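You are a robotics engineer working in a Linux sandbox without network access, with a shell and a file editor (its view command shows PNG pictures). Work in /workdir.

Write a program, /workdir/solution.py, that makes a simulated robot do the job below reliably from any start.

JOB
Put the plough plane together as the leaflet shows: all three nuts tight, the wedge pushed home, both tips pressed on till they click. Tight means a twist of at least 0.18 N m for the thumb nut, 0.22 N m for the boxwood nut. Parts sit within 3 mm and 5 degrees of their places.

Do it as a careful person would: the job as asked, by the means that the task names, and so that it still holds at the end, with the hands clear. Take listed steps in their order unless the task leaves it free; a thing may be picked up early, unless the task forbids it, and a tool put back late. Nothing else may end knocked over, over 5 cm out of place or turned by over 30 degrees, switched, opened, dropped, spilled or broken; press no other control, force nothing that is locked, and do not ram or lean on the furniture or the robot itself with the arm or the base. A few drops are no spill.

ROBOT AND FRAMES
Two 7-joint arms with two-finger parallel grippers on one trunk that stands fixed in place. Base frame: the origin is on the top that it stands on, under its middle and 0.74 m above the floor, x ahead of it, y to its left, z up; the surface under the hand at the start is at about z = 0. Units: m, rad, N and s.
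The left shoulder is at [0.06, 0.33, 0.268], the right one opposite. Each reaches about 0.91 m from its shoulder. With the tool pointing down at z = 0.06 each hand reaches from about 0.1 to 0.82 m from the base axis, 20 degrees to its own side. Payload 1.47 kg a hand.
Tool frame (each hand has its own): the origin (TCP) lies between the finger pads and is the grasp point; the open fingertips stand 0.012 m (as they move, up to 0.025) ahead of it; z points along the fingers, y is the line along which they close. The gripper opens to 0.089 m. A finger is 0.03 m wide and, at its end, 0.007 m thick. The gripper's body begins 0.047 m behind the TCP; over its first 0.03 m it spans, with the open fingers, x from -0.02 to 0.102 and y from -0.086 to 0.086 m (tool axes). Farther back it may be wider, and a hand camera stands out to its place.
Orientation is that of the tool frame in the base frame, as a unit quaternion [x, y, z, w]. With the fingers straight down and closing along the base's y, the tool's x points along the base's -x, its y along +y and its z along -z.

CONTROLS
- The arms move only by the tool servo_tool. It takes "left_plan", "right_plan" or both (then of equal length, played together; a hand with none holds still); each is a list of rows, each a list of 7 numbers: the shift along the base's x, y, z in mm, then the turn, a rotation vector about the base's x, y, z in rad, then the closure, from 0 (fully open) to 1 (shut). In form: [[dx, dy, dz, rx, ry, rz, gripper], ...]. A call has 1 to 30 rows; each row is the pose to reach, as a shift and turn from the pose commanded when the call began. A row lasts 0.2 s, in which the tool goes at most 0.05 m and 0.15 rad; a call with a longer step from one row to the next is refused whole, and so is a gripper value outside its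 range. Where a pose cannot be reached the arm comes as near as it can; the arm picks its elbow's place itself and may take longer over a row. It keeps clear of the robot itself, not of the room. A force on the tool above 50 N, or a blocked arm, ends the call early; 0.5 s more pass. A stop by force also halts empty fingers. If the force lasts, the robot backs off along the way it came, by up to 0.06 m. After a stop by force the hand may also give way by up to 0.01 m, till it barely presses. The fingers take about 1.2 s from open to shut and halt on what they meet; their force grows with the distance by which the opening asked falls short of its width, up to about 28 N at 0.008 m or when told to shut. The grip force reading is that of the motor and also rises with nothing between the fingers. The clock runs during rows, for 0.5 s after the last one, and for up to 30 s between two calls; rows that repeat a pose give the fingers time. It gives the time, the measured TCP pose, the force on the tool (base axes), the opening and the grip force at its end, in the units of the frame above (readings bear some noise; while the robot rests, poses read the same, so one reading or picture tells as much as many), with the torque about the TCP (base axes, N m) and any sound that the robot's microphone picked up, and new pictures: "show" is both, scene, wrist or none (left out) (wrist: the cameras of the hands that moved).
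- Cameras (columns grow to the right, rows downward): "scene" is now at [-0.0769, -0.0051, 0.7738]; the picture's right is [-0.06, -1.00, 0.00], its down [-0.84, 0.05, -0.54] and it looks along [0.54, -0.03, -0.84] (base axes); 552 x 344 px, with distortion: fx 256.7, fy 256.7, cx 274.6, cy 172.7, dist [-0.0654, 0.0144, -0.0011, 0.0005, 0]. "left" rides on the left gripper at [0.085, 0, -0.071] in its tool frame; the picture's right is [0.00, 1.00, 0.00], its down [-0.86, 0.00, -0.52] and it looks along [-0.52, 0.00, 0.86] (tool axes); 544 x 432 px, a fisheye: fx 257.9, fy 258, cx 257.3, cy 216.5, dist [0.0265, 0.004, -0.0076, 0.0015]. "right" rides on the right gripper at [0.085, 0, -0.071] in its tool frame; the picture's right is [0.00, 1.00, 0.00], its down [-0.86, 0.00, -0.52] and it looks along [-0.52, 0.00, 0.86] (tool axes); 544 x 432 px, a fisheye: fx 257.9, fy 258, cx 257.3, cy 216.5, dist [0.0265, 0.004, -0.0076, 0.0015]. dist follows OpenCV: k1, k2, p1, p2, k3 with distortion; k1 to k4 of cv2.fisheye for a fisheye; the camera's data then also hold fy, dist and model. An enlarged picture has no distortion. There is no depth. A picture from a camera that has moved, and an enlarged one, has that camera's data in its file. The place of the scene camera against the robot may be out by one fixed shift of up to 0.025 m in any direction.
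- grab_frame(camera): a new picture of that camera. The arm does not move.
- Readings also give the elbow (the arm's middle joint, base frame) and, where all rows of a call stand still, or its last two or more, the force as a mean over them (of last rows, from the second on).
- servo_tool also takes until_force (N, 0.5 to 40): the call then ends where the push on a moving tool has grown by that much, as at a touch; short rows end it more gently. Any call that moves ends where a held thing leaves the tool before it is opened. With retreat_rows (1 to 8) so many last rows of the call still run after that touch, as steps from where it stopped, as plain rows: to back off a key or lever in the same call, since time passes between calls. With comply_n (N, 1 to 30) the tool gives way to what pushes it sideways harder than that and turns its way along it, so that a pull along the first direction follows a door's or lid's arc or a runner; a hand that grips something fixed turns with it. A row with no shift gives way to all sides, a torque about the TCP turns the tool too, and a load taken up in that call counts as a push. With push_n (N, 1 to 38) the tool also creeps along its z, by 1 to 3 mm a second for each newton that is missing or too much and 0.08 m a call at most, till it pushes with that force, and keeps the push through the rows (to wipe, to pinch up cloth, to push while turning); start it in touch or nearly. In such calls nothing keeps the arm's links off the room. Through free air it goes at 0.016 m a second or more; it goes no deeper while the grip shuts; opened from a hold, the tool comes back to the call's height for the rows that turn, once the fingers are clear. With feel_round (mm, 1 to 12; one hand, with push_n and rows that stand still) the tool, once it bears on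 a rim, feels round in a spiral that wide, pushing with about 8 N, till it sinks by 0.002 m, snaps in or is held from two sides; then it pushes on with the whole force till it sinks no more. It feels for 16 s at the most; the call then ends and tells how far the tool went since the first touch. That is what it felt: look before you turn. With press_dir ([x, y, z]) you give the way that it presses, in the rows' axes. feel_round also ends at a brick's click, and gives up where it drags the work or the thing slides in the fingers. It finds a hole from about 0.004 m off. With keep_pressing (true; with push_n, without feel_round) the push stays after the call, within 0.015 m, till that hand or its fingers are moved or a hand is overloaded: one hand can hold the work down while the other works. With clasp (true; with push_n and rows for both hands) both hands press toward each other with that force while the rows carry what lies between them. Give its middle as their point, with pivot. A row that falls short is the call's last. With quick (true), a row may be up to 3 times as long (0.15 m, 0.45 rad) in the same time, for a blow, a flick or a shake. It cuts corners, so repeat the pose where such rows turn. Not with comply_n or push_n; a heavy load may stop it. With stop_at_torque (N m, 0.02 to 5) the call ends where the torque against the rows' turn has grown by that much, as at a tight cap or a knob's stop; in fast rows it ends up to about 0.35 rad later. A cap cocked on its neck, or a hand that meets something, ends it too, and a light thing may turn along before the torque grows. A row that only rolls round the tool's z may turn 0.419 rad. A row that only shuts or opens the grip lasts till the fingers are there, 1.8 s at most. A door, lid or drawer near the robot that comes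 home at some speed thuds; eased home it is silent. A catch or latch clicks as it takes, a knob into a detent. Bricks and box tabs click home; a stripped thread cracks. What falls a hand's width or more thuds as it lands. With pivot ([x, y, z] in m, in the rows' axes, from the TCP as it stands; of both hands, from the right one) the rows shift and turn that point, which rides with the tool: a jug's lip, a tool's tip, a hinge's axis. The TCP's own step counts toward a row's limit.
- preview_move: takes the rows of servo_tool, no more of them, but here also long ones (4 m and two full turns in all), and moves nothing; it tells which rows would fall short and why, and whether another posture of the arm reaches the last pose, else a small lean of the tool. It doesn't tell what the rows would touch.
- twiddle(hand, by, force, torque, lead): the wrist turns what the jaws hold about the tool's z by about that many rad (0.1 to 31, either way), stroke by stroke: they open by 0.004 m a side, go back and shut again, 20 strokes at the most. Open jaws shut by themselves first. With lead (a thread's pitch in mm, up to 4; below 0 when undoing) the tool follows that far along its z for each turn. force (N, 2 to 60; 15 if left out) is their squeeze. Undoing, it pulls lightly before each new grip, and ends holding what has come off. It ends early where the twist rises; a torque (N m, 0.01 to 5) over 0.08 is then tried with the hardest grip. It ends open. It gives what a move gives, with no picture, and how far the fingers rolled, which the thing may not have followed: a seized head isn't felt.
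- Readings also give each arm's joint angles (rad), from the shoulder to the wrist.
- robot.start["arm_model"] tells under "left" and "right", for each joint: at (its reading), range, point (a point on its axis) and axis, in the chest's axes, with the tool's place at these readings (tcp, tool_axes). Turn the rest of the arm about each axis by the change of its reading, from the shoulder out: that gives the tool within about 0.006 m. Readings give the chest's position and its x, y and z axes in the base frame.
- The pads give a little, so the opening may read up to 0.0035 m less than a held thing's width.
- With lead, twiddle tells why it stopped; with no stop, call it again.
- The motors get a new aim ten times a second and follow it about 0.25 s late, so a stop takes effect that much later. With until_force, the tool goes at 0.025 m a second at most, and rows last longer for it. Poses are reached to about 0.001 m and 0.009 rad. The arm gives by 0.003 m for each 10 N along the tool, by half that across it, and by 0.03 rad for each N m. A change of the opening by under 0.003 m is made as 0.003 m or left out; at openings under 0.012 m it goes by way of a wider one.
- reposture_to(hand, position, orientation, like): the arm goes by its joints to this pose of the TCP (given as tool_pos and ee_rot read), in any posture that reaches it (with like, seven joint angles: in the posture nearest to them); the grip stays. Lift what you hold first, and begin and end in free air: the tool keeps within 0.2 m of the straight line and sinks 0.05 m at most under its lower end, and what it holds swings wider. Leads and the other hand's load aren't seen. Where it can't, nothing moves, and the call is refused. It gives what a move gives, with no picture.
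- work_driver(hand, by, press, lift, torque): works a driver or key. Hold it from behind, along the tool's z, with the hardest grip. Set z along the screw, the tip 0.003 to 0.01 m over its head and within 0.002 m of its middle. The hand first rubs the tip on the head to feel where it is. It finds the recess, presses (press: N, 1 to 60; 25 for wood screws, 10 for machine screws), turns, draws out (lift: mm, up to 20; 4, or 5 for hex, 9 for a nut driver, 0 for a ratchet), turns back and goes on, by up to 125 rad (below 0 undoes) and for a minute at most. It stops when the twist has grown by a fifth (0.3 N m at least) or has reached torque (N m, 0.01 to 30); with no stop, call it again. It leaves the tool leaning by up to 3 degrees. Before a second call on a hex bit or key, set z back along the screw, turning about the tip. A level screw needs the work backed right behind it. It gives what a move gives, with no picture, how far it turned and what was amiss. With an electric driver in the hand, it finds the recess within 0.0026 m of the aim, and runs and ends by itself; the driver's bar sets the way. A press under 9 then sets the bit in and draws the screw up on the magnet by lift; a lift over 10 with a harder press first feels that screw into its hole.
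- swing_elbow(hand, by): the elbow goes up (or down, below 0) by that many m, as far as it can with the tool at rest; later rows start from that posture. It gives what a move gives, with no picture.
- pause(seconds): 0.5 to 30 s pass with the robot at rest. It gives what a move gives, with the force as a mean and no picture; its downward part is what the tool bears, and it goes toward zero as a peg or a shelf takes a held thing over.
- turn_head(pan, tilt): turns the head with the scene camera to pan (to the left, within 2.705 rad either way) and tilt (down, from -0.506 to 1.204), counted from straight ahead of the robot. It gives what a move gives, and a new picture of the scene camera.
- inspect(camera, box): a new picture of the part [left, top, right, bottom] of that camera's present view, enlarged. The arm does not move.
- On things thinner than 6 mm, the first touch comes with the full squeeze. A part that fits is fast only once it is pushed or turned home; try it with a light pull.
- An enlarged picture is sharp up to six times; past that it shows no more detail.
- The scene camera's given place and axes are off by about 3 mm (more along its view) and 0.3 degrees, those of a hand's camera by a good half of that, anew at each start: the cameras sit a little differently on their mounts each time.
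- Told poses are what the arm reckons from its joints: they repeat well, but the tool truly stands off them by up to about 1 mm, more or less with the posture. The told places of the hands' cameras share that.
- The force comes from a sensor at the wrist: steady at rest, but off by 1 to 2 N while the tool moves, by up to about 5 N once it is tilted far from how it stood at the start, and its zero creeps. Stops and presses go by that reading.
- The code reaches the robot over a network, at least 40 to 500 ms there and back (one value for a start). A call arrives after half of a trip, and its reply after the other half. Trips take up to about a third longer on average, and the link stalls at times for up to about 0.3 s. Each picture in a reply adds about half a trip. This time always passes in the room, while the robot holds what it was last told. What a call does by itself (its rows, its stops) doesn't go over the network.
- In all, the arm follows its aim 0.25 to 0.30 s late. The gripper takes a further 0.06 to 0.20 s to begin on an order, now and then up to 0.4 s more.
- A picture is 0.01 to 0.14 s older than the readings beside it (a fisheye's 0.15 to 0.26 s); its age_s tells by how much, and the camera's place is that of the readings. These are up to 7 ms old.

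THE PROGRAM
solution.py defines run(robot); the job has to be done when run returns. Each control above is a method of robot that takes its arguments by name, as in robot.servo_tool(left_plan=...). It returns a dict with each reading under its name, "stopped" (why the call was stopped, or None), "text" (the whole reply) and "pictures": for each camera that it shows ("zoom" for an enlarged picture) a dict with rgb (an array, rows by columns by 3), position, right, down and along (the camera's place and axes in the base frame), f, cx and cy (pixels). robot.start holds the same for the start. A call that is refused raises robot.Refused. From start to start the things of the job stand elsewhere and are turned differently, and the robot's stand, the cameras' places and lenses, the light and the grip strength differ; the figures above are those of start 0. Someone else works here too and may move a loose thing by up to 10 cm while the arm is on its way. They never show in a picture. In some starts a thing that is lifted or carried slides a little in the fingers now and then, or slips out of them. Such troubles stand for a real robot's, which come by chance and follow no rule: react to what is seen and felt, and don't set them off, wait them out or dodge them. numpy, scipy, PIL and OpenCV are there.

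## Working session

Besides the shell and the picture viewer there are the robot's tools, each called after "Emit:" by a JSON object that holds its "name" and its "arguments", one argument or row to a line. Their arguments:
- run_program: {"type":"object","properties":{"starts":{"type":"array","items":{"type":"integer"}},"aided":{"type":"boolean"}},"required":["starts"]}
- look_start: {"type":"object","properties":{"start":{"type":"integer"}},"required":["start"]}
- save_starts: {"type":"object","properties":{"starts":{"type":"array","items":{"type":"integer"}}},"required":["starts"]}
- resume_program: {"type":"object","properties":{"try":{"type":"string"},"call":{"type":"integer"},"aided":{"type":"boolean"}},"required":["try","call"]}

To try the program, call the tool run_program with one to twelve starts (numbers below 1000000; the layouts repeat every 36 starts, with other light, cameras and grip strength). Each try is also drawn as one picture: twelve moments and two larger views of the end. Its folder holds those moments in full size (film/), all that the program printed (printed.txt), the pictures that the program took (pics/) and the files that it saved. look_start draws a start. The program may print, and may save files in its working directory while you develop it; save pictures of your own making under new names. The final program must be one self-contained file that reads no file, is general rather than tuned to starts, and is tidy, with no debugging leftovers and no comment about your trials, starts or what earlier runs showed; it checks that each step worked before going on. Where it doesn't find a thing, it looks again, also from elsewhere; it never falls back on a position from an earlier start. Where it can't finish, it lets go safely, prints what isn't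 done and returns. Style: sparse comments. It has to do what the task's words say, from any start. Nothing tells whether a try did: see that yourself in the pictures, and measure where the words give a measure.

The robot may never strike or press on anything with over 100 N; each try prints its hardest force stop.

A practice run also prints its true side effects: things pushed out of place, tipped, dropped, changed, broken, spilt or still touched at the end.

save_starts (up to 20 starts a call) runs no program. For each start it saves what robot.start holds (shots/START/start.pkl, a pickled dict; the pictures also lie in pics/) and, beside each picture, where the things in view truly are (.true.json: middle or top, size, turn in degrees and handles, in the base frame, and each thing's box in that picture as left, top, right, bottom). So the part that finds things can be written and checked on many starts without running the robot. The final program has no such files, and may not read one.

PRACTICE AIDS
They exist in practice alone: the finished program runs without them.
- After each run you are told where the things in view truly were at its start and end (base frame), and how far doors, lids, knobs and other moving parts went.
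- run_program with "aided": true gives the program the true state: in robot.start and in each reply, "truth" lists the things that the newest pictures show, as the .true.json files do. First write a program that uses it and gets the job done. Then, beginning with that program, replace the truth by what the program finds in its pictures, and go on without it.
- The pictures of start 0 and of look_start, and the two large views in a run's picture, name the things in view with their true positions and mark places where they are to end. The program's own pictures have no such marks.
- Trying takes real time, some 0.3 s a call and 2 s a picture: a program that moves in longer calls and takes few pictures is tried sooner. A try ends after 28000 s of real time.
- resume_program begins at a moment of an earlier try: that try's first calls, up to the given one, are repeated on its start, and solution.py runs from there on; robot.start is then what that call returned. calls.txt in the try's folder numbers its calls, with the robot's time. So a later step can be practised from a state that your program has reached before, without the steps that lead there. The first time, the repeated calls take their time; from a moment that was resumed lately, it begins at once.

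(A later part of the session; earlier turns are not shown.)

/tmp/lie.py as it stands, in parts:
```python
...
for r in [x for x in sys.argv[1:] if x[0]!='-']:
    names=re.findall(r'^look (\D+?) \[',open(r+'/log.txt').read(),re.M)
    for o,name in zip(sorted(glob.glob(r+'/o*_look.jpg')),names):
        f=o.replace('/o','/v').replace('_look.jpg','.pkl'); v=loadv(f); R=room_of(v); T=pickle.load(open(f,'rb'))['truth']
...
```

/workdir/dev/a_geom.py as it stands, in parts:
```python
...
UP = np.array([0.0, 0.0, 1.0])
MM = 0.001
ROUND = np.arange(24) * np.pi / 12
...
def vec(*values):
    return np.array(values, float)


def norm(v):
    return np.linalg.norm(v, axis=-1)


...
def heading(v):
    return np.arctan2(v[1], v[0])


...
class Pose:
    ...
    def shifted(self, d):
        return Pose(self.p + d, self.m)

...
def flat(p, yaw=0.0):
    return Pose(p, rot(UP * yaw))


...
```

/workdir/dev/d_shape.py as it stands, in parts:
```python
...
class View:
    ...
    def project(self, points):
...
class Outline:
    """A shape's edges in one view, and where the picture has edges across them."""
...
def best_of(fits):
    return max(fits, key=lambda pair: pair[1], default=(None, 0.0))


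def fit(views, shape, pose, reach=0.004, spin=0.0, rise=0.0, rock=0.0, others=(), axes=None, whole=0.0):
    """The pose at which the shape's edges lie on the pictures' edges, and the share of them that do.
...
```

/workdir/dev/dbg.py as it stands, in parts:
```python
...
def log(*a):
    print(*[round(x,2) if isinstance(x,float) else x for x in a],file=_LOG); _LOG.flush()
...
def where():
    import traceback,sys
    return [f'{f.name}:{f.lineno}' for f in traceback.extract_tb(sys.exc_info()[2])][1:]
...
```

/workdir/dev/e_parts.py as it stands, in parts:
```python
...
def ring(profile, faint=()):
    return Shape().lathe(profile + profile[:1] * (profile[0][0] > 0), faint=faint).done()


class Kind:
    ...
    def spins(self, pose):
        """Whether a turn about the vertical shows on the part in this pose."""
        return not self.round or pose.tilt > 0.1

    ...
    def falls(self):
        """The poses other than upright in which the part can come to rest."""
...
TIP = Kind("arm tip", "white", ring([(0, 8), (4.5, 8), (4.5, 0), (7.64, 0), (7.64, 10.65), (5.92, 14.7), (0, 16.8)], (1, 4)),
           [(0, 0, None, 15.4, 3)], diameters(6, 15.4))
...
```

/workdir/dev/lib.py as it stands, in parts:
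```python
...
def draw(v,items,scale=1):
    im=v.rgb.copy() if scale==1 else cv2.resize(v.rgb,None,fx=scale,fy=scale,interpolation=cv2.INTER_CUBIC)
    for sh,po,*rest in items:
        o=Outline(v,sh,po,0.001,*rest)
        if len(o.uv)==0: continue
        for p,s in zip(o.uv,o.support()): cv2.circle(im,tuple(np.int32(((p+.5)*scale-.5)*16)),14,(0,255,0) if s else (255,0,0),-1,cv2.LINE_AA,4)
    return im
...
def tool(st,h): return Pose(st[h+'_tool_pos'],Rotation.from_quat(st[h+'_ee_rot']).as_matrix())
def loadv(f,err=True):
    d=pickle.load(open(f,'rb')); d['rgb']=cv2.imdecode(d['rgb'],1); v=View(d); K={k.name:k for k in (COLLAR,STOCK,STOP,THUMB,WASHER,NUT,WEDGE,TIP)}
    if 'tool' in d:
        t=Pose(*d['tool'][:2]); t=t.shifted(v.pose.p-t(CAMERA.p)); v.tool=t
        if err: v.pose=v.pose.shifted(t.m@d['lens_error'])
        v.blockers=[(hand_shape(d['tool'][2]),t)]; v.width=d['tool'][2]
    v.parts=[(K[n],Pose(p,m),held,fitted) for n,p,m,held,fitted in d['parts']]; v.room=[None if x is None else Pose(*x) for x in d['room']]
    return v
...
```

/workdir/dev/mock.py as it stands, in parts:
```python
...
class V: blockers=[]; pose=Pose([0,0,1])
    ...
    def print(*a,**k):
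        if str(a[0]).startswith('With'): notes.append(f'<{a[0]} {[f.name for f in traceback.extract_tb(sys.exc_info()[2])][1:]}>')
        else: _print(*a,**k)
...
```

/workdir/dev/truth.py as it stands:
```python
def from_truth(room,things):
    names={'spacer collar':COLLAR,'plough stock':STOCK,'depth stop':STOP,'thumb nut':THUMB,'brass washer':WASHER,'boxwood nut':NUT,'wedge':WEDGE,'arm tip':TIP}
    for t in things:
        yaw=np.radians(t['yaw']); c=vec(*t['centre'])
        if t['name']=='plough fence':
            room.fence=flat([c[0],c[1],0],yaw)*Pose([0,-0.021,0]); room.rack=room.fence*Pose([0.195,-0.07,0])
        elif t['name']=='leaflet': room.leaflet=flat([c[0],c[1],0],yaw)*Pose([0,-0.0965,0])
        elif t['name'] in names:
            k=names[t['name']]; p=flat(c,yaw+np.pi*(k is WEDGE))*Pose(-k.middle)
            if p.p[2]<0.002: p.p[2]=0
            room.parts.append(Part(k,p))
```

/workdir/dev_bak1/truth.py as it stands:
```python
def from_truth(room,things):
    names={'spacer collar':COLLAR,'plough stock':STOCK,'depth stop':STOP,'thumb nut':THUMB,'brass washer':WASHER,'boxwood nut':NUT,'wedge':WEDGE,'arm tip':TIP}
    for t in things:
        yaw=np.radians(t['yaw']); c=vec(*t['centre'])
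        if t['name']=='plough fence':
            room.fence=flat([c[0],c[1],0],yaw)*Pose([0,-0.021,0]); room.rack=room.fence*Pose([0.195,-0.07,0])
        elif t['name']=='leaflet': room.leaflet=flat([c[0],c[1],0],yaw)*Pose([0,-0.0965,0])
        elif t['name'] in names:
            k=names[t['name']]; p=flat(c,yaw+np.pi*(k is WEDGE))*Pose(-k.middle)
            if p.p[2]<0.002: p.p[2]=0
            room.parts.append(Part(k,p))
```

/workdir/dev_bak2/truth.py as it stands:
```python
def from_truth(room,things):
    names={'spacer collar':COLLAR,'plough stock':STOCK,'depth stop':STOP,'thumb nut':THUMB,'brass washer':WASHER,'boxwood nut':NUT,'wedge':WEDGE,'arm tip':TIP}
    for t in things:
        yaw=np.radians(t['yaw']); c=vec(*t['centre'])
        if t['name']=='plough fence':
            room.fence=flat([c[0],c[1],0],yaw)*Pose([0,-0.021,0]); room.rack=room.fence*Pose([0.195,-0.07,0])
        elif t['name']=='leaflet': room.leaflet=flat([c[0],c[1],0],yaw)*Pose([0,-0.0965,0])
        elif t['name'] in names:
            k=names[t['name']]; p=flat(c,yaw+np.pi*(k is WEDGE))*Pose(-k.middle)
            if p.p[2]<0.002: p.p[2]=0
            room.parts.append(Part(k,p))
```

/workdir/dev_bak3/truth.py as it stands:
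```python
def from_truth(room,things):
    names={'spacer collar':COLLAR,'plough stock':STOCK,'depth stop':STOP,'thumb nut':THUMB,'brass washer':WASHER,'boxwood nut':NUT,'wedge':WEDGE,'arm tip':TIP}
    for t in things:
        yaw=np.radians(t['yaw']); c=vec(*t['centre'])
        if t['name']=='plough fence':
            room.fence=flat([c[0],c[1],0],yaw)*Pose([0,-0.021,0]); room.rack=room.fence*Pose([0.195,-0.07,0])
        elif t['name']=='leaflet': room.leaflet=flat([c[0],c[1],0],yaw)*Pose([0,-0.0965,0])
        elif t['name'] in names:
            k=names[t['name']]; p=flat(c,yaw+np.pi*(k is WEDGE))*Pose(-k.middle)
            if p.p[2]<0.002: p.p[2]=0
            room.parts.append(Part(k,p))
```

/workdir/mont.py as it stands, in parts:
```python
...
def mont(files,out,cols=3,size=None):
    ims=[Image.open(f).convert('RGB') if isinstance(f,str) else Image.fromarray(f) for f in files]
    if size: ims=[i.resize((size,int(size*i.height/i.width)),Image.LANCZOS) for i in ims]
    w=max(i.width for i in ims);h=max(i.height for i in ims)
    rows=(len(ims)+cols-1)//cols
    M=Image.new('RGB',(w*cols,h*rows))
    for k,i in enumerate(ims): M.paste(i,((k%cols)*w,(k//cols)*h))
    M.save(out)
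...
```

View /tmp/m.jpg

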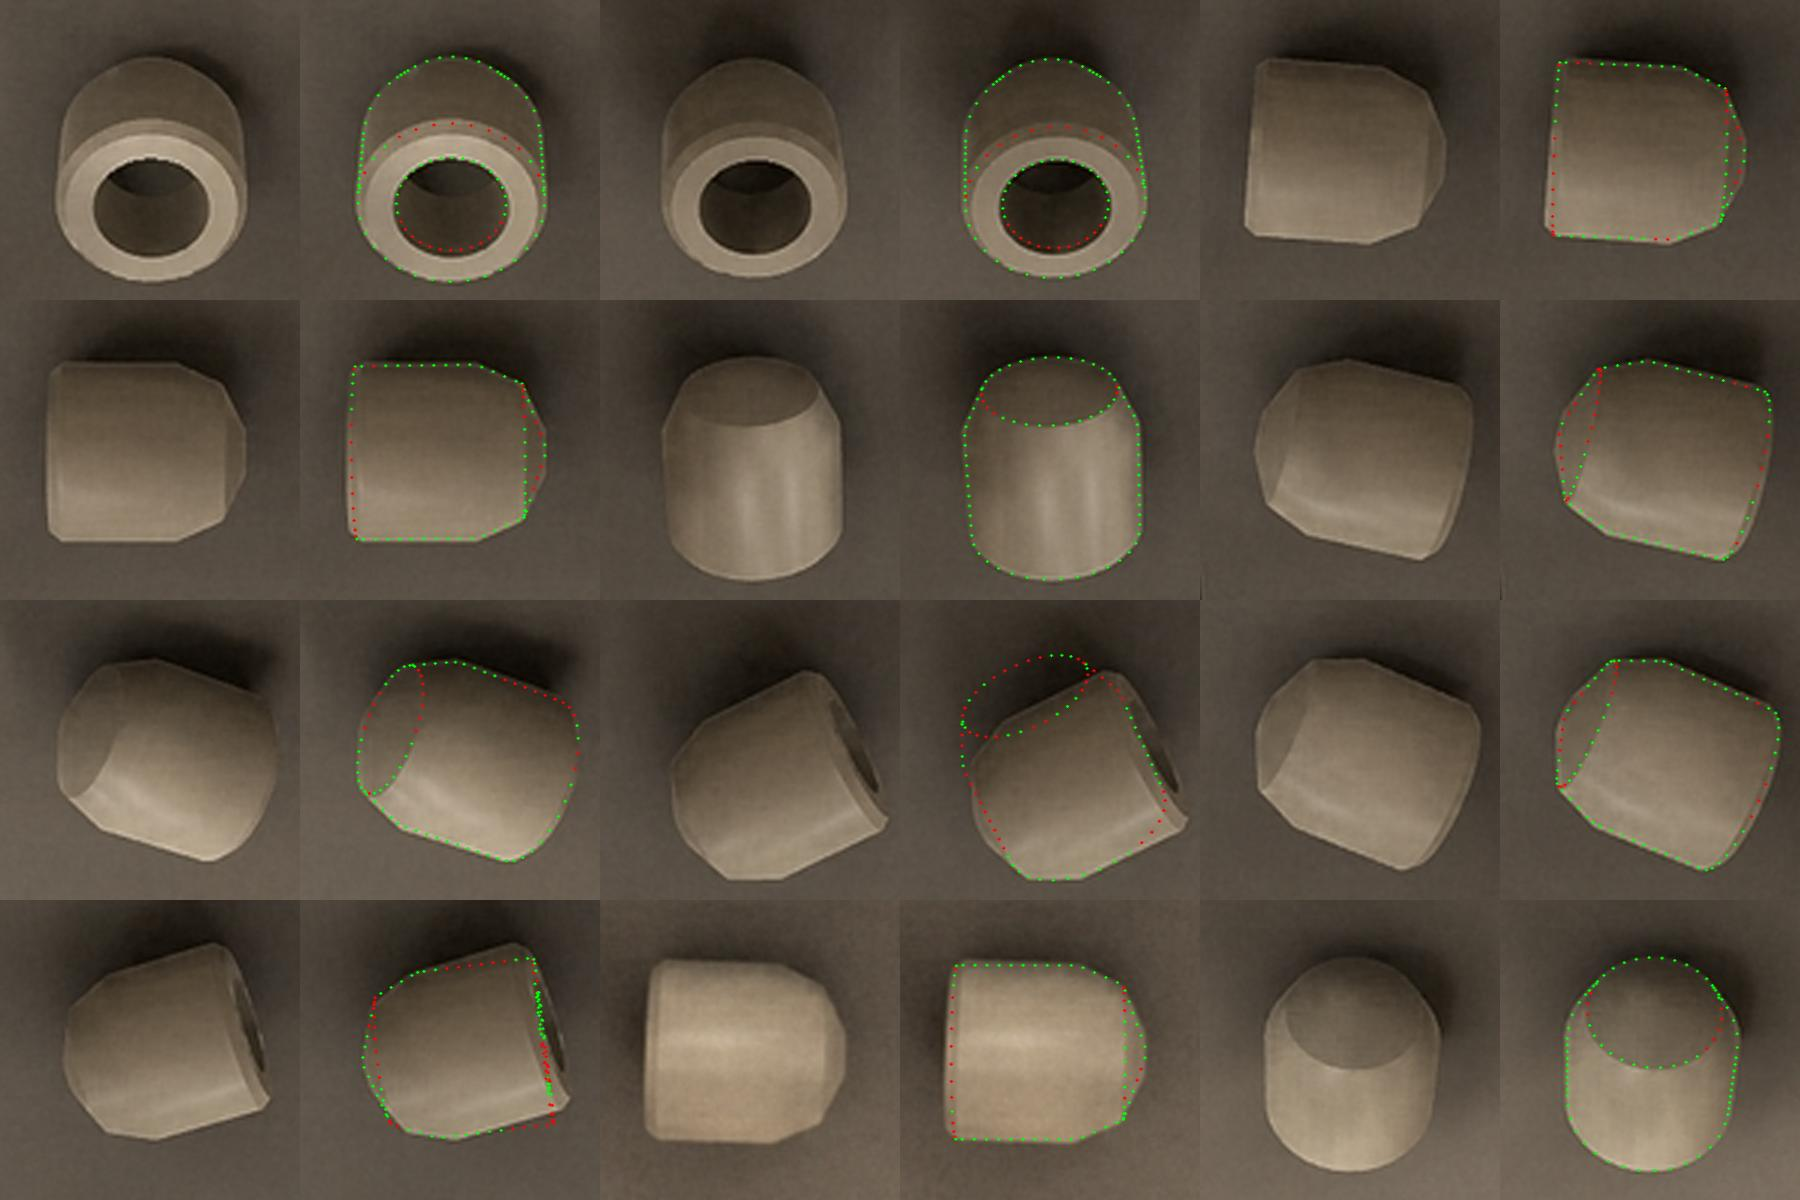

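```bash
cd /workdir && cat > /tmp/t8.py <<'EOF'
import sys; sys.argv=['x']
exec(open('/tmp/lie.py').read().split("ALL=")[0])
def model(x):
    R,c,z1,r2,z2,z3,b=x
    return ring([(0,8),(b,8),(b,0),(R-c,0),(R,c),(R,z1),(r2,z2),(0,z3)],(1,4,5))
D=[]
for f in ('049','145','061','063','077','079','083','098','104','110','118','120','130','133'):
    f=f'runs/039_start19/v{f}.pkl'; v=loadv(f); T=pickle.load(open(f,'rb'))['truth']
    c=vec(*v.rgb.shape[1::-1])/2
    t=min((t for t in T if t['name']=='arm tip'),key=lambda t:norm(v.project(vec(*t['centre']))-c)); p=vec(*t['centre'])*[1,1,0]
    rest=Pose() if t['tilt']<5 else TIP.falls[t['tilt']>120]
    if t['tilt']>120: rest=rest.shifted(UP*.001)
    sh=model([7.7,.7,11.2,5.95,15.3,17.4,4.75])
    po,s=best_of(fit([v],sh,flat(p,a)*rest,.004,.12*TIP.spins(rest)) for a in ROUND[:24 if TIP.spins(rest) else 1]); D.append([v,po,TIP.spins(rest)])
def score(x,keep=False):
    sh=model(x); out=[]
    for d in D:
        po,s=fit([d[0]],sh,d[1],.001,.03*d[2],rise=.0007); o=Outline(d[0],sh,po,.001)
        w=np.where(o.peak>0,np.exp(-.5*(o.where/1.)**2),0).max(1); out.append(w.mean())
        if keep: print(round(s,2),round((po.p-d[1].p)[2]/MM,1),end='; ')
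    return np.mean(out)
x=vec(7.7,.7,11.2,5.95,15.3,17.4,4.75); best=score(x,True); print(best)
for step in (.3,.15,.07):
    for i in list(range(7))*2:
        for s in (1,-1):
            y=x.copy(); y[i]+=s*step; b=score(y)
            if b>best: x,best=y,b
    print(x,best,flush=True)
score(x,True)
EOF
timeout 560 python3 /tmp/t8.py
```

```text
0.98 1.1; 0.98 1.3; 0.97 0.5; 0.96 1.0; 0.93 0.9; 0.92 0.8; 0.92 0.4; 0.78 1.1; 0.75 0.8; 0.7 1.9; 0.89 0.9; 0.74 1.5; 0.91 0.6; 0.9 0.8; 0.7959341989862623
[ 7.7   0.7  11.2   5.95 15.   18.    4.75] 0.8259215474071112
[ 7.85  0.85 11.05  6.1  15.15 18.    4.75] 0.8479689459503552
[ 7.85  0.85 11.05  6.1  15.15 18.    4.75] 0.8479689459503552
0.99 0.0; 0.98 0.1; 0.97 -0.4; 0.95 0.2; 0.88 0.2; 0.89 0.2; 0.92 -0.1; 0.8 0.3; 0.77 0.3; 0.71 0.7; 0.88 0.1; 0.76 0.4; 0.89 -0.1; 0.9 -0.0; 
```

```bash
cd /workdir && cat > /tmp/t9.py <<'EOF'
import sys; sys.argv=['x']
exec(open('/tmp/lie.py').read().split("ALL=")[0])
OLD=ring([(0, 0), (7.64, 0), (7.64, 10.65), (5.92, 14.7), (0, 16.8)], (2,))
NEW=ring([(0,8),(4.75,8),(4.75,0),(7,0),(7.85,.85),(7.85,11.05),(6.1,15.15),(0,18)],(1,4,5))
rows=[];IM=[]
for r in sorted(glob.glob('runs/031_start*')+glob.glob('runs/030_start*')):
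    L=open(r+'/log.txt').read()
    for o in sorted(glob.glob(r+'/o*_bring.jpg'))+sorted(glob.glob(r+'/o*_look.jpg')):
        f=re.sub(r'_\w+.jpg','.pkl',o.replace('/o','/v')); v=loadv(f)
        held=[p for k,p,h,fi in v.parts if h and k is TIP]
        if 'look' in o:
            c=vec(*v.rgb.shape[1::-1])/2; near=min(((k,p) for k,p,h,fi in v.parts if not fi),key=lambda x:norm(v.project(x[1](x[0].middle))-c))
            held=[near[1]]*(near[0] is TIP)
        if not held: continue
        F=flat([0,0,0],-heading(v.tool.m[:,0])); out=[]
        for sh in (OLD,NEW):
            po,s=fit([v],sh,held[0],.004 if 'bring' in o else .011,rise=.002*('bring' in o)); out+=[*F(po.p-(held[0].p if 'bring' in o else v.tool.p*[1,1,0]))/MM,s]
            if 'bring' in o and len(IM)<12: u=np.int32(v.project(po(TIP.middle))*2); IM.append(draw(v,[(sh,po)],2)[u[1]-150:u[1]+150,u[0]-150:u[0]+150])
        out=np.array(out); rows.append([('bring' in o),*out])
        if 'bring' in o: print(f[5:],out[:4],out[4:])
rows=np.array(rows)
for b in (0,1):
    x=rows[rows[:,0]==b][:,1:]; print('bring' if b else 'look',x.mean(0),x.std(0),'diff',(x[:,4:]-x[:,:4]).mean(0),(x[:,4:]-x[:,:4]).std(0))
mont(IM,'/tmp/m.jpg',6)
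EOF
python3 /tmp/t9.py; for r in runs/031_start*; do awk '/== pick arm tip/{p=1} p&&/^feel|^tip at|^gap/{printf "%s | ", substr($0,1,48)} END{print ""}' $r/log.txt; done
```

```text
030_start107/v160.pkl [-0.49  0.35  0.61  0.85] [-1.29  0.3  -1.09  0.89]
030_start107/v173.pkl [-0.67 -0.51  0.21  0.86] [-1.25 -0.49 -1.01  0.84]
030_start108/v157.pkl [-0.23 -0.36  0.22  0.77] [-0.86 -0.36 -1.02  0.65]
030_start108/v170.pkl [ 0.23 -0.18  0.63  0.84] [-0.43 -0.2  -0.69  0.9 ]
030_start81/v222.pkl [-0.13  0.03  0.45  0.84] [-0.82  0.03 -0.85  0.84]
030_start81/v235.pkl [0.17 0.13 0.29 0.91] [-0.33  0.06 -0.83  0.88]
030_start89/v164.pkl [0.22 0.77 0.35 0.89] [-0.63  0.81 -1.11  0.89]
030_start89/v180.pkl [ 0.35 -0.1   0.11  0.87] [-0.64 -0.08 -1.85  0.85]
031_start116/v268.pkl [0.01 0.66 0.21 0.83] [-0.67  0.68 -1.09  0.82]
031_start116/v281.pkl [0.21 0.59 0.77 0.86] [-0.59  0.66 -0.63  0.83]
031_start117/v264.pkl [ 0.14 -0.6   0.72  0.8 ] [-0.47 -0.56 -0.53  0.84]
031_start117/v277.pkl [-0.06 -0.66 -0.01  0.84] [-0.92 -0.69 -1.53  0.85]
031_start118/v263.pkl [ 0.06 -0.03 -0.    0.82] [-0.3  -0.12 -0.95  0.82]
031_start118/v279.pkl [ 0.15 -0.21  1.24  0.91] [-0.75 -0.2  -1.04  0.89]
031_start125/v278.pkl [-0.29  1.23  0.76  0.86] [-0.9   1.2  -0.48  0.85]
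031_start125/v291.pkl [0.52 0.24 1.5  0.88] [-0.45  0.27 -0.48  0.85]
031_start137/v274.pkl [0.62 0.98 0.79 0.74] [ 0.05  0.95 -0.38  0.79]
031_start137/v287.pkl [ 0.13 -0.29  0.6   0.86] [-0.45 -0.28 -0.57  0.86]
031_start143/v269.pkl [ 0.26 -0.1   0.54  0.86] [-0.28 -0.12 -0.6   0.89]
031_start143/v282.pkl [ 1.   -0.45  1.8   0.87] [ 0.23 -0.42  0.41  0.88]
look [0.23 0.41 0.   0.92 0.5  0.41 0.   0.97] [4.12 1.21 0.   0.06 4.08 1.21 0.   0.02] diff [ 0.26 -0.   -0.    0.05] [0.05 0.01 0.   0.05]
bring [ 0.11  0.07  0.59  0.85 -0.59  0.07 -0.82  0.85] [0.37 0.52 0.47 0.04 0.37 0.52 0.45 0.05] diff [-0.7  -0.   -1.41 -0.  ] [0.16 0.04 0.33 0.04]

feel 0 in by 7.0 | tip at [-1.31  0.45 -0.01] | gap arm tip [-0.10  0.11  0.26] 0.6 [arm t truth | feel 0 in by 7.0 | tip at [-1.35  0.89 -0.31] | gap arm tip [ 0.04 -0.08  0.47] 0.88 [arm t trut | 
feel 0 in by 6.62 | tip at [ 1.26 -0.31  0.23] | gap arm tip [ 0.10  0.18 -0.07] 0.88 [arm t trut | feel 0 in by 7.0 | tip at [ 0.34  0.25 -0.40] | gap arm tip [0.15 0.15 0.51] 0.93 [arm t truth-s | 
feel 0 in by 1.67 | feel 1 in by 7.0 | tip at [ 0.31  0.69 -0.51] | gap arm tip [-0.34 -0.58  0.96] 0.91 [arm t trut | feel 0 in by 7.0 | tip at [-0.15  0.19  1.14] | gap arm tip [-0.38 -0.37  1.19] 0.9 [arm t truth | 
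feel 0 in by 7.0 | tip at [-0.98  0.34 -0.24] | gap arm tip [ 0.12 -0.12  0.43] 0.82 [arm t trut | feel 0 in by 7.0 | tip at [-0.71  0.58  0.44] | gap arm tip [ 0.08 -0.14  1.16] 0.9 [arm t truth | 

feel 0 in by 6.62 | tip at [-0.69  0.62  0.25] | gap arm tip [0.01 0.02 1.18] 0.81 [arm t truth-s | feel 0 in by 7.0 | tip at [-0.35  0.52 -0.06] | gap arm tip [0.00 0.00 2.09] 0.96 [arm t truth-s | 
feel 0 in by 7.0 | tip at [ 0.84 -0.95  0.75] | gap arm tip [ 0.24 -0.24  0.67] 0.6 [arm t truth | feel 0 in by 7.0 | tip at [ 0.55 -1.13  1.03] | gap arm tip [-0.11  0.17  1.56] 0.71 [arm t trut | 
```

```bash
cd /workdir && ls && wc -l dev/*.py && cat build.py
```

```text
build.py
dev
dev_bak1
dev_bak2
dev_bak3
lg.sh
lg2.sh
mont.py
pics
runs
shots
solution.py
start0
tab.py
   120 dev/a_geom.py
   128 dev/b_arm.py
    38 dev/base0.py
   341 dev/c_rig.py
   245 dev/d_shape.py
    11 dev/data.py
    80 dev/dbg.py
   210 dev/e_parts.py
     9 dev/ed.py
   187 dev/f_find.py
   109 dev/g_plan.py
   111 dev/geo_fit.py
    17 dev/geo_fit3.py
   120 dev/geo_lib.py
   812 dev/h_job.py
    49 dev/kin0.py
    22 dev/lib.py
    93 dev/mock.py
    25 dev/mock_patch.py
     5 dev/mock_patch_clean.py
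     3 dev/old_consts.py
    25 dev/old_photo_run.py
    11 dev/truth.py
  2771 total
"""python3 build.py [final] [resume=path] [stop=i]"""
import sys,os,re
a=dict(x.split('=') if '=' in x else (x,1) for x in sys.argv[1:])
P=[p for p in('a_geom','b_arm','d_shape','e_parts','c_rig','f_find','g_plan','h_job') if os.path.exists(f'dev/{p}.py')]
src=''.join(open(f'dev/{p}.py').read() for p in P)
if 'final' in a:
    src=''.join(l for l in src.splitlines(True) if '#DBG' not in l)
else:
    src+=f"\nRESUME={os.path.abspath(a['resume']) if 'resume' in a else None!r}\nSTOP_AT={a.get('stop')}\nONLY=[{a.get('only','')}]\n"+open('dev/dbg.py').read()+open('dev/truth.py').read()
    if 'resume' in a:
        import pickle; print('resume at call',pickle.load(open(a['resume'],'rb'))['n'])
    if 'extra' in a: src+=open(a['extra']).read()
compile(src,'solution.py','exec'); open('solution.py','w').write(src)
```

```bash
cd /workdir && cat dev/a_geom.py dev/b_arm.py
```

```text
from functools import cached_property
from itertools import product

import cv2
import numpy as np
from scipy import ndimage
from scipy.spatial.transform import Rotation

HANDS = ("left", "right")
UP = np.array([0.0, 0.0, 1.0])
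MM = 0.001
ROUND = np.arange(24) * np.pi / 12


class Failed(Exception):
    """A step did not work."""


class Missing(Failed):
    """A part is not where it was thought to be."""

    def __init__(self, part, what):
        super().__init__(f"the {part.kind.name} {what}")
        self.part = part


class Awkward(Failed):
    """The hand cannot go on with the hold that it has."""


class Hopeless(Failed):
    """There is no point in trying again."""


# ---------------------------------------------------------------- geometry

def vec(*values):
    return np.array(values, float)


def norm(v):
    return np.linalg.norm(v, axis=-1)


def unit(v):
    v = np.asarray(v, float)
    return v / np.maximum(norm(v), 1e-12)[..., None]


def rot(v):
    return Rotation.from_rotvec(np.array(v, float)).as_matrix()


def rotvec(m):
    return Rotation.from_matrix(m).as_rotvec()


def wrap(a):
    return (a + np.pi) % (2 * np.pi) - np.pi


def heading(v):
    return np.arctan2(v[1], v[0])


def level(a):
    return vec(np.cos(a), np.sin(a), 0)


class Pose:
    def __init__(self, p=(0, 0, 0), m=None):
        self.p = np.array(p, float)
        self.m = np.eye(3) if m is None else np.array(m, float)

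    def __call__(self, points):
        return np.asarray(points, float) @ self.m.T + self.p

    def __mul__(self, other):
        return Pose(self(other.p), self.m @ other.m)

    def inv(self):
        return Pose(-self.m.T @ self.p, self.m.T)

    def shifted(self, d):
        return Pose(self.p + d, self.m)

    def turned(self, w, about=None):
        about = self.p if about is None else about
        return Pose(about + rot(w) @ (self.p - about), rot(w) @ self.m)

    def toward(self, other, t):
        return Pose(self.p + t * (other.p - self.p), rot(t * rotvec(other.m @ self.m.T)) @ self.m)

    def gap(self, other):
        return norm(other.p - self.p), norm(rotvec(other.m @ self.m.T))

    @property
    def yaw(self):
        return np.arctan2(self.m[1, 0] - self.m[0, 1], self.m[0, 0] + self.m[1, 1])

    @property
    def tilt(self):
        return np.arccos(min(1.0, abs(self.m[2, 2])))


def stacked(poses):
    return np.array([x.p for x in poses]), np.array([x.m for x in poses])


def flat(p, yaw=0.0):
    return Pose(p, rot(UP * yaw))


def pointing(yaw, lean=0.0):
    """Tool axes with the camera toward `yaw` and the fingers leant that way by `lean`."""
    return rot(UP * yaw) @ rot([0, -lean, 0]) @ np.diag([1.0, -1.0, -1.0])


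def grid(xs, ys, zs):
    return np.stack(np.meshgrid(xs, ys, zs, indexing="ij"), -1).reshape(-1, 3).astype(float)


# ---------------------------------------------------------------- the robot's body and the room

OPEN = 0.089
CAMERA = Pose([0.08504, 0, -0.07027], [[0, -0.8559, -0.5172], [1, 0, 0], [0, -0.5172, 0.8559]])


def finger_reach(width):
    """How far the fingertips stand ahead of the TCP at this opening."""
    side = 0.0355 - (OPEN - width) / 2
    return np.sqrt(0.055 ** 2 - side ** 2) - 0.030


def hand_balls(width):
    """The gripper as rows of x, y, z, radius in the tool frame."""
    tip, half = finger_reach(width), width / 2
    groups = [(grid([-.012, -.004, .004, .012], [-half - .0035, half + .0035], tip - vec(.003, .010, .019, .03)), .0038),
              (grid([-.0045, .0045], [-half - .009, half + .009], tip - vec(.017, .027)), .0052),
              (grid([-.008, .008], [-half - .011, half + .011], tip - vec(.042, .052)), .0095),
              (grid([0], [-half - .022, half + .022], [tip - .062]), .020),
              (grid([-.009, .009], [-half - .031, half + .031], [tip - .066]), .012),
              (grid([-.012, .012], [-.024, 0, .024], [-.061]), .014),
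              (grid([0], [-.04, .04], [-.08]), .026),
              (grid([0], [-.02, .02], [-.085, -.12]), .038),
              (grid([-.045, .05], [0], [-.095]), .022),
              (grid([.087], [0], [-.082]), .024)]
    return np.vstack([np.c_[p, np.full(len(p), r)] for p, r in groups])


class Arm:
    """Kinematics of one arm, for many postures at once."""

    def __init__(self, model, chest, side):
        self.at = np.array(model["at"])
        self.low, self.high = np.array(model["range"]).T
        self.points = np.array(model["point"]) + chest
        self.axes = unit(model["axis"])
        self.cross = np.array([np.cross(a, np.eye(3)).T for a in self.axes])
        self.tool = Pose(np.array(model["tcp"]) + chest, Rotation.from_matrix(np.array(model["tool_axes"]).T).as_matrix())
        self.side = side
        self.shoulder, top, elbow, wrist, flange = self.points[[1, 2, 3, 4, 6]]
        out = self.axes * side
        upper = unit(top - self.shoulder)
        fore = self.axes[4] * np.sign(self.axes[4] @ (wrist - elbow))
        knee = wrist - fore * (fore @ (wrist - elbow))
        z = self.tool.m[:, 2]
        s = self.shoulder
        balls = [(0, s - .22 * UP, .07), (0, s - .14 * UP, .055), (0, s - .07 * UP, .06), (1, s, .062),
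                 (2, s - .08 * out[1], .06), (2, s - .05 * out[1] + .09 * upper, .06), (2, s + .17 * upper, .052),
                 (3, s + .22 * upper + .03 * out[3], .052), (3, elbow + .075 * out[3], .055), (4, elbow, .055),
                 (4, knee, .055), (4, knee + .07 * fore, .05), (4, knee + .14 * fore, .048),
                 (5, knee + .2 * fore + .015 * out[5], .046), (5, knee + .27 * fore + .045 * out[5], .04),
                 (5, wrist + .04 * out[5], .048), (6, wrist, .048), (6, flange - .10 * z, .052),
                 (6, flange - .05 * z, .045), (6, flange, .043)]
        self.links = [b[0] for b in balls]
        self.centres = np.array([b[1] for b in balls])
        self.radii = np.array([b[2] for b in balls])

    def frames(self, q):
        a = np.atleast_2d(q) - self.at
        k = self.cross
        turns = np.eye(3) + np.sin(a)[..., None, None] * k + (1 - np.cos(a))[..., None, None] * (k @ k)
        shifts = self.points - np.einsum("njab,jb->nja", turns, self.points)
        m, t = [np.tile(np.eye(3), (len(a), 1, 1))], [np.zeros((len(a), 3))]
        for j in range(7):
            t.append(t[-1] + np.einsum("nab,nb->na", m[-1], shifts[:, j]))
            m.append(m[-1] @ turns[:, j])
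        return np.stack(m, 1), np.stack(t, 1)

    def forward(self, q):
        m, t = self.frames(q)
        return m[:, 7] @ self.tool.p + t[:, 7], m[:, 7] @ self.tool.m

    def solve(self, q, p, m, steps=25, hold=()):
        """Least-change inverse kinematics, as the servo does it; the joints in `hold` stay."""
        q = np.array(np.atleast_2d(q), float)
        for step in range(steps + 1):
            fm, ft = self.frames(q)
            here = fm[:, 7] @ self.tool.p + ft[:, 7]
            turn = Rotation.from_matrix(m @ (fm[:, 7] @ self.tool.m).transpose(0, 2, 1)).as_rotvec()
            miss = np.c_[p - here, 0.3 * turn]
            if step == steps or norm(miss).max() < 2e-4:
                return q, norm(miss)
            axes = np.einsum("njab,jb->nja", fm[:, :7], self.axes)
            origins = np.einsum("njab,jb->nja", fm[:, :7], self.points) + ft[:, :7]
            jac = np.concatenate([np.cross(axes, here[:, None] - origins), 0.3 * axes], 2)
            jac[:, list(hold)] = 0
            dq = (jac @ np.linalg.solve(jac.transpose(0, 2, 1) @ jac + 1e-4 * np.eye(6), miss[..., None]))[..., 0]
            q += dq / np.maximum(1, np.abs(dq).max(1, keepdims=True) / 0.4)

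    def postures(self, poses, swivel=0.0):
        """Elbow-up postures for these poses, and which of them are sound."""
        p, m = stacked(poses)
        d = p - 0.2 * m[:, :, 2] - self.shoulder
        bearing = np.arctan2(d[:, 1], d[:, 0])
        q = np.tile(vec(0, 0.2, 0, 2.0, 0, 1.0, 0), (len(p), 1))
        q[:, 0] = -self.side * bearing - 0.8 * swivel
        q[:, 2] = swivel
        q[:, 6] = -self.side * wrap(bearing - np.arctan2(m[:, 1, 0] + m[:, 0, 1], m[:, 0, 0] - m[:, 1, 1]))
        q, miss = self.solve(q, p, m, hold=[2])
        q[:, 6] = wrap(q[:, 6])
        return q, (miss < 1e-3) & self.within(q)

    def within(self, q):
        return ((q > self.low + 0.06) & (q < self.high - 0.06)).all(-1) & (q[..., 3] > 0.62)

    def balls(self, q):
        m, t = self.frames(q)
        return np.einsum("nkab,kb->nka", m[:, self.links], self.centres) + t[:, self.links]


def box_distance(points, pose, low, high):
    d = pose.inv()(points)
    d = np.maximum(np.array(low) - d, d - np.array(high))
    return norm(np.maximum(d, 0)) + np.minimum(d.max(-1), 0)


def rod_distance(points, a, b, radius):
    a, b = np.array(a, float), np.array(b, float)
    t = np.clip((points - a) @ (b - a) / ((b - a) @ (b - a)), 0, 1)
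    return norm(points - a - t[..., None] * (b - a)) - radius


def drum_distance(points, centre, radius, height):
    d = points - centre
    d = np.stack([norm(d[..., :2]) - radius, d[..., 2] - height], -1)
    return norm(np.maximum(d, 0)) + np.minimum(d.max(-1), 0)
```

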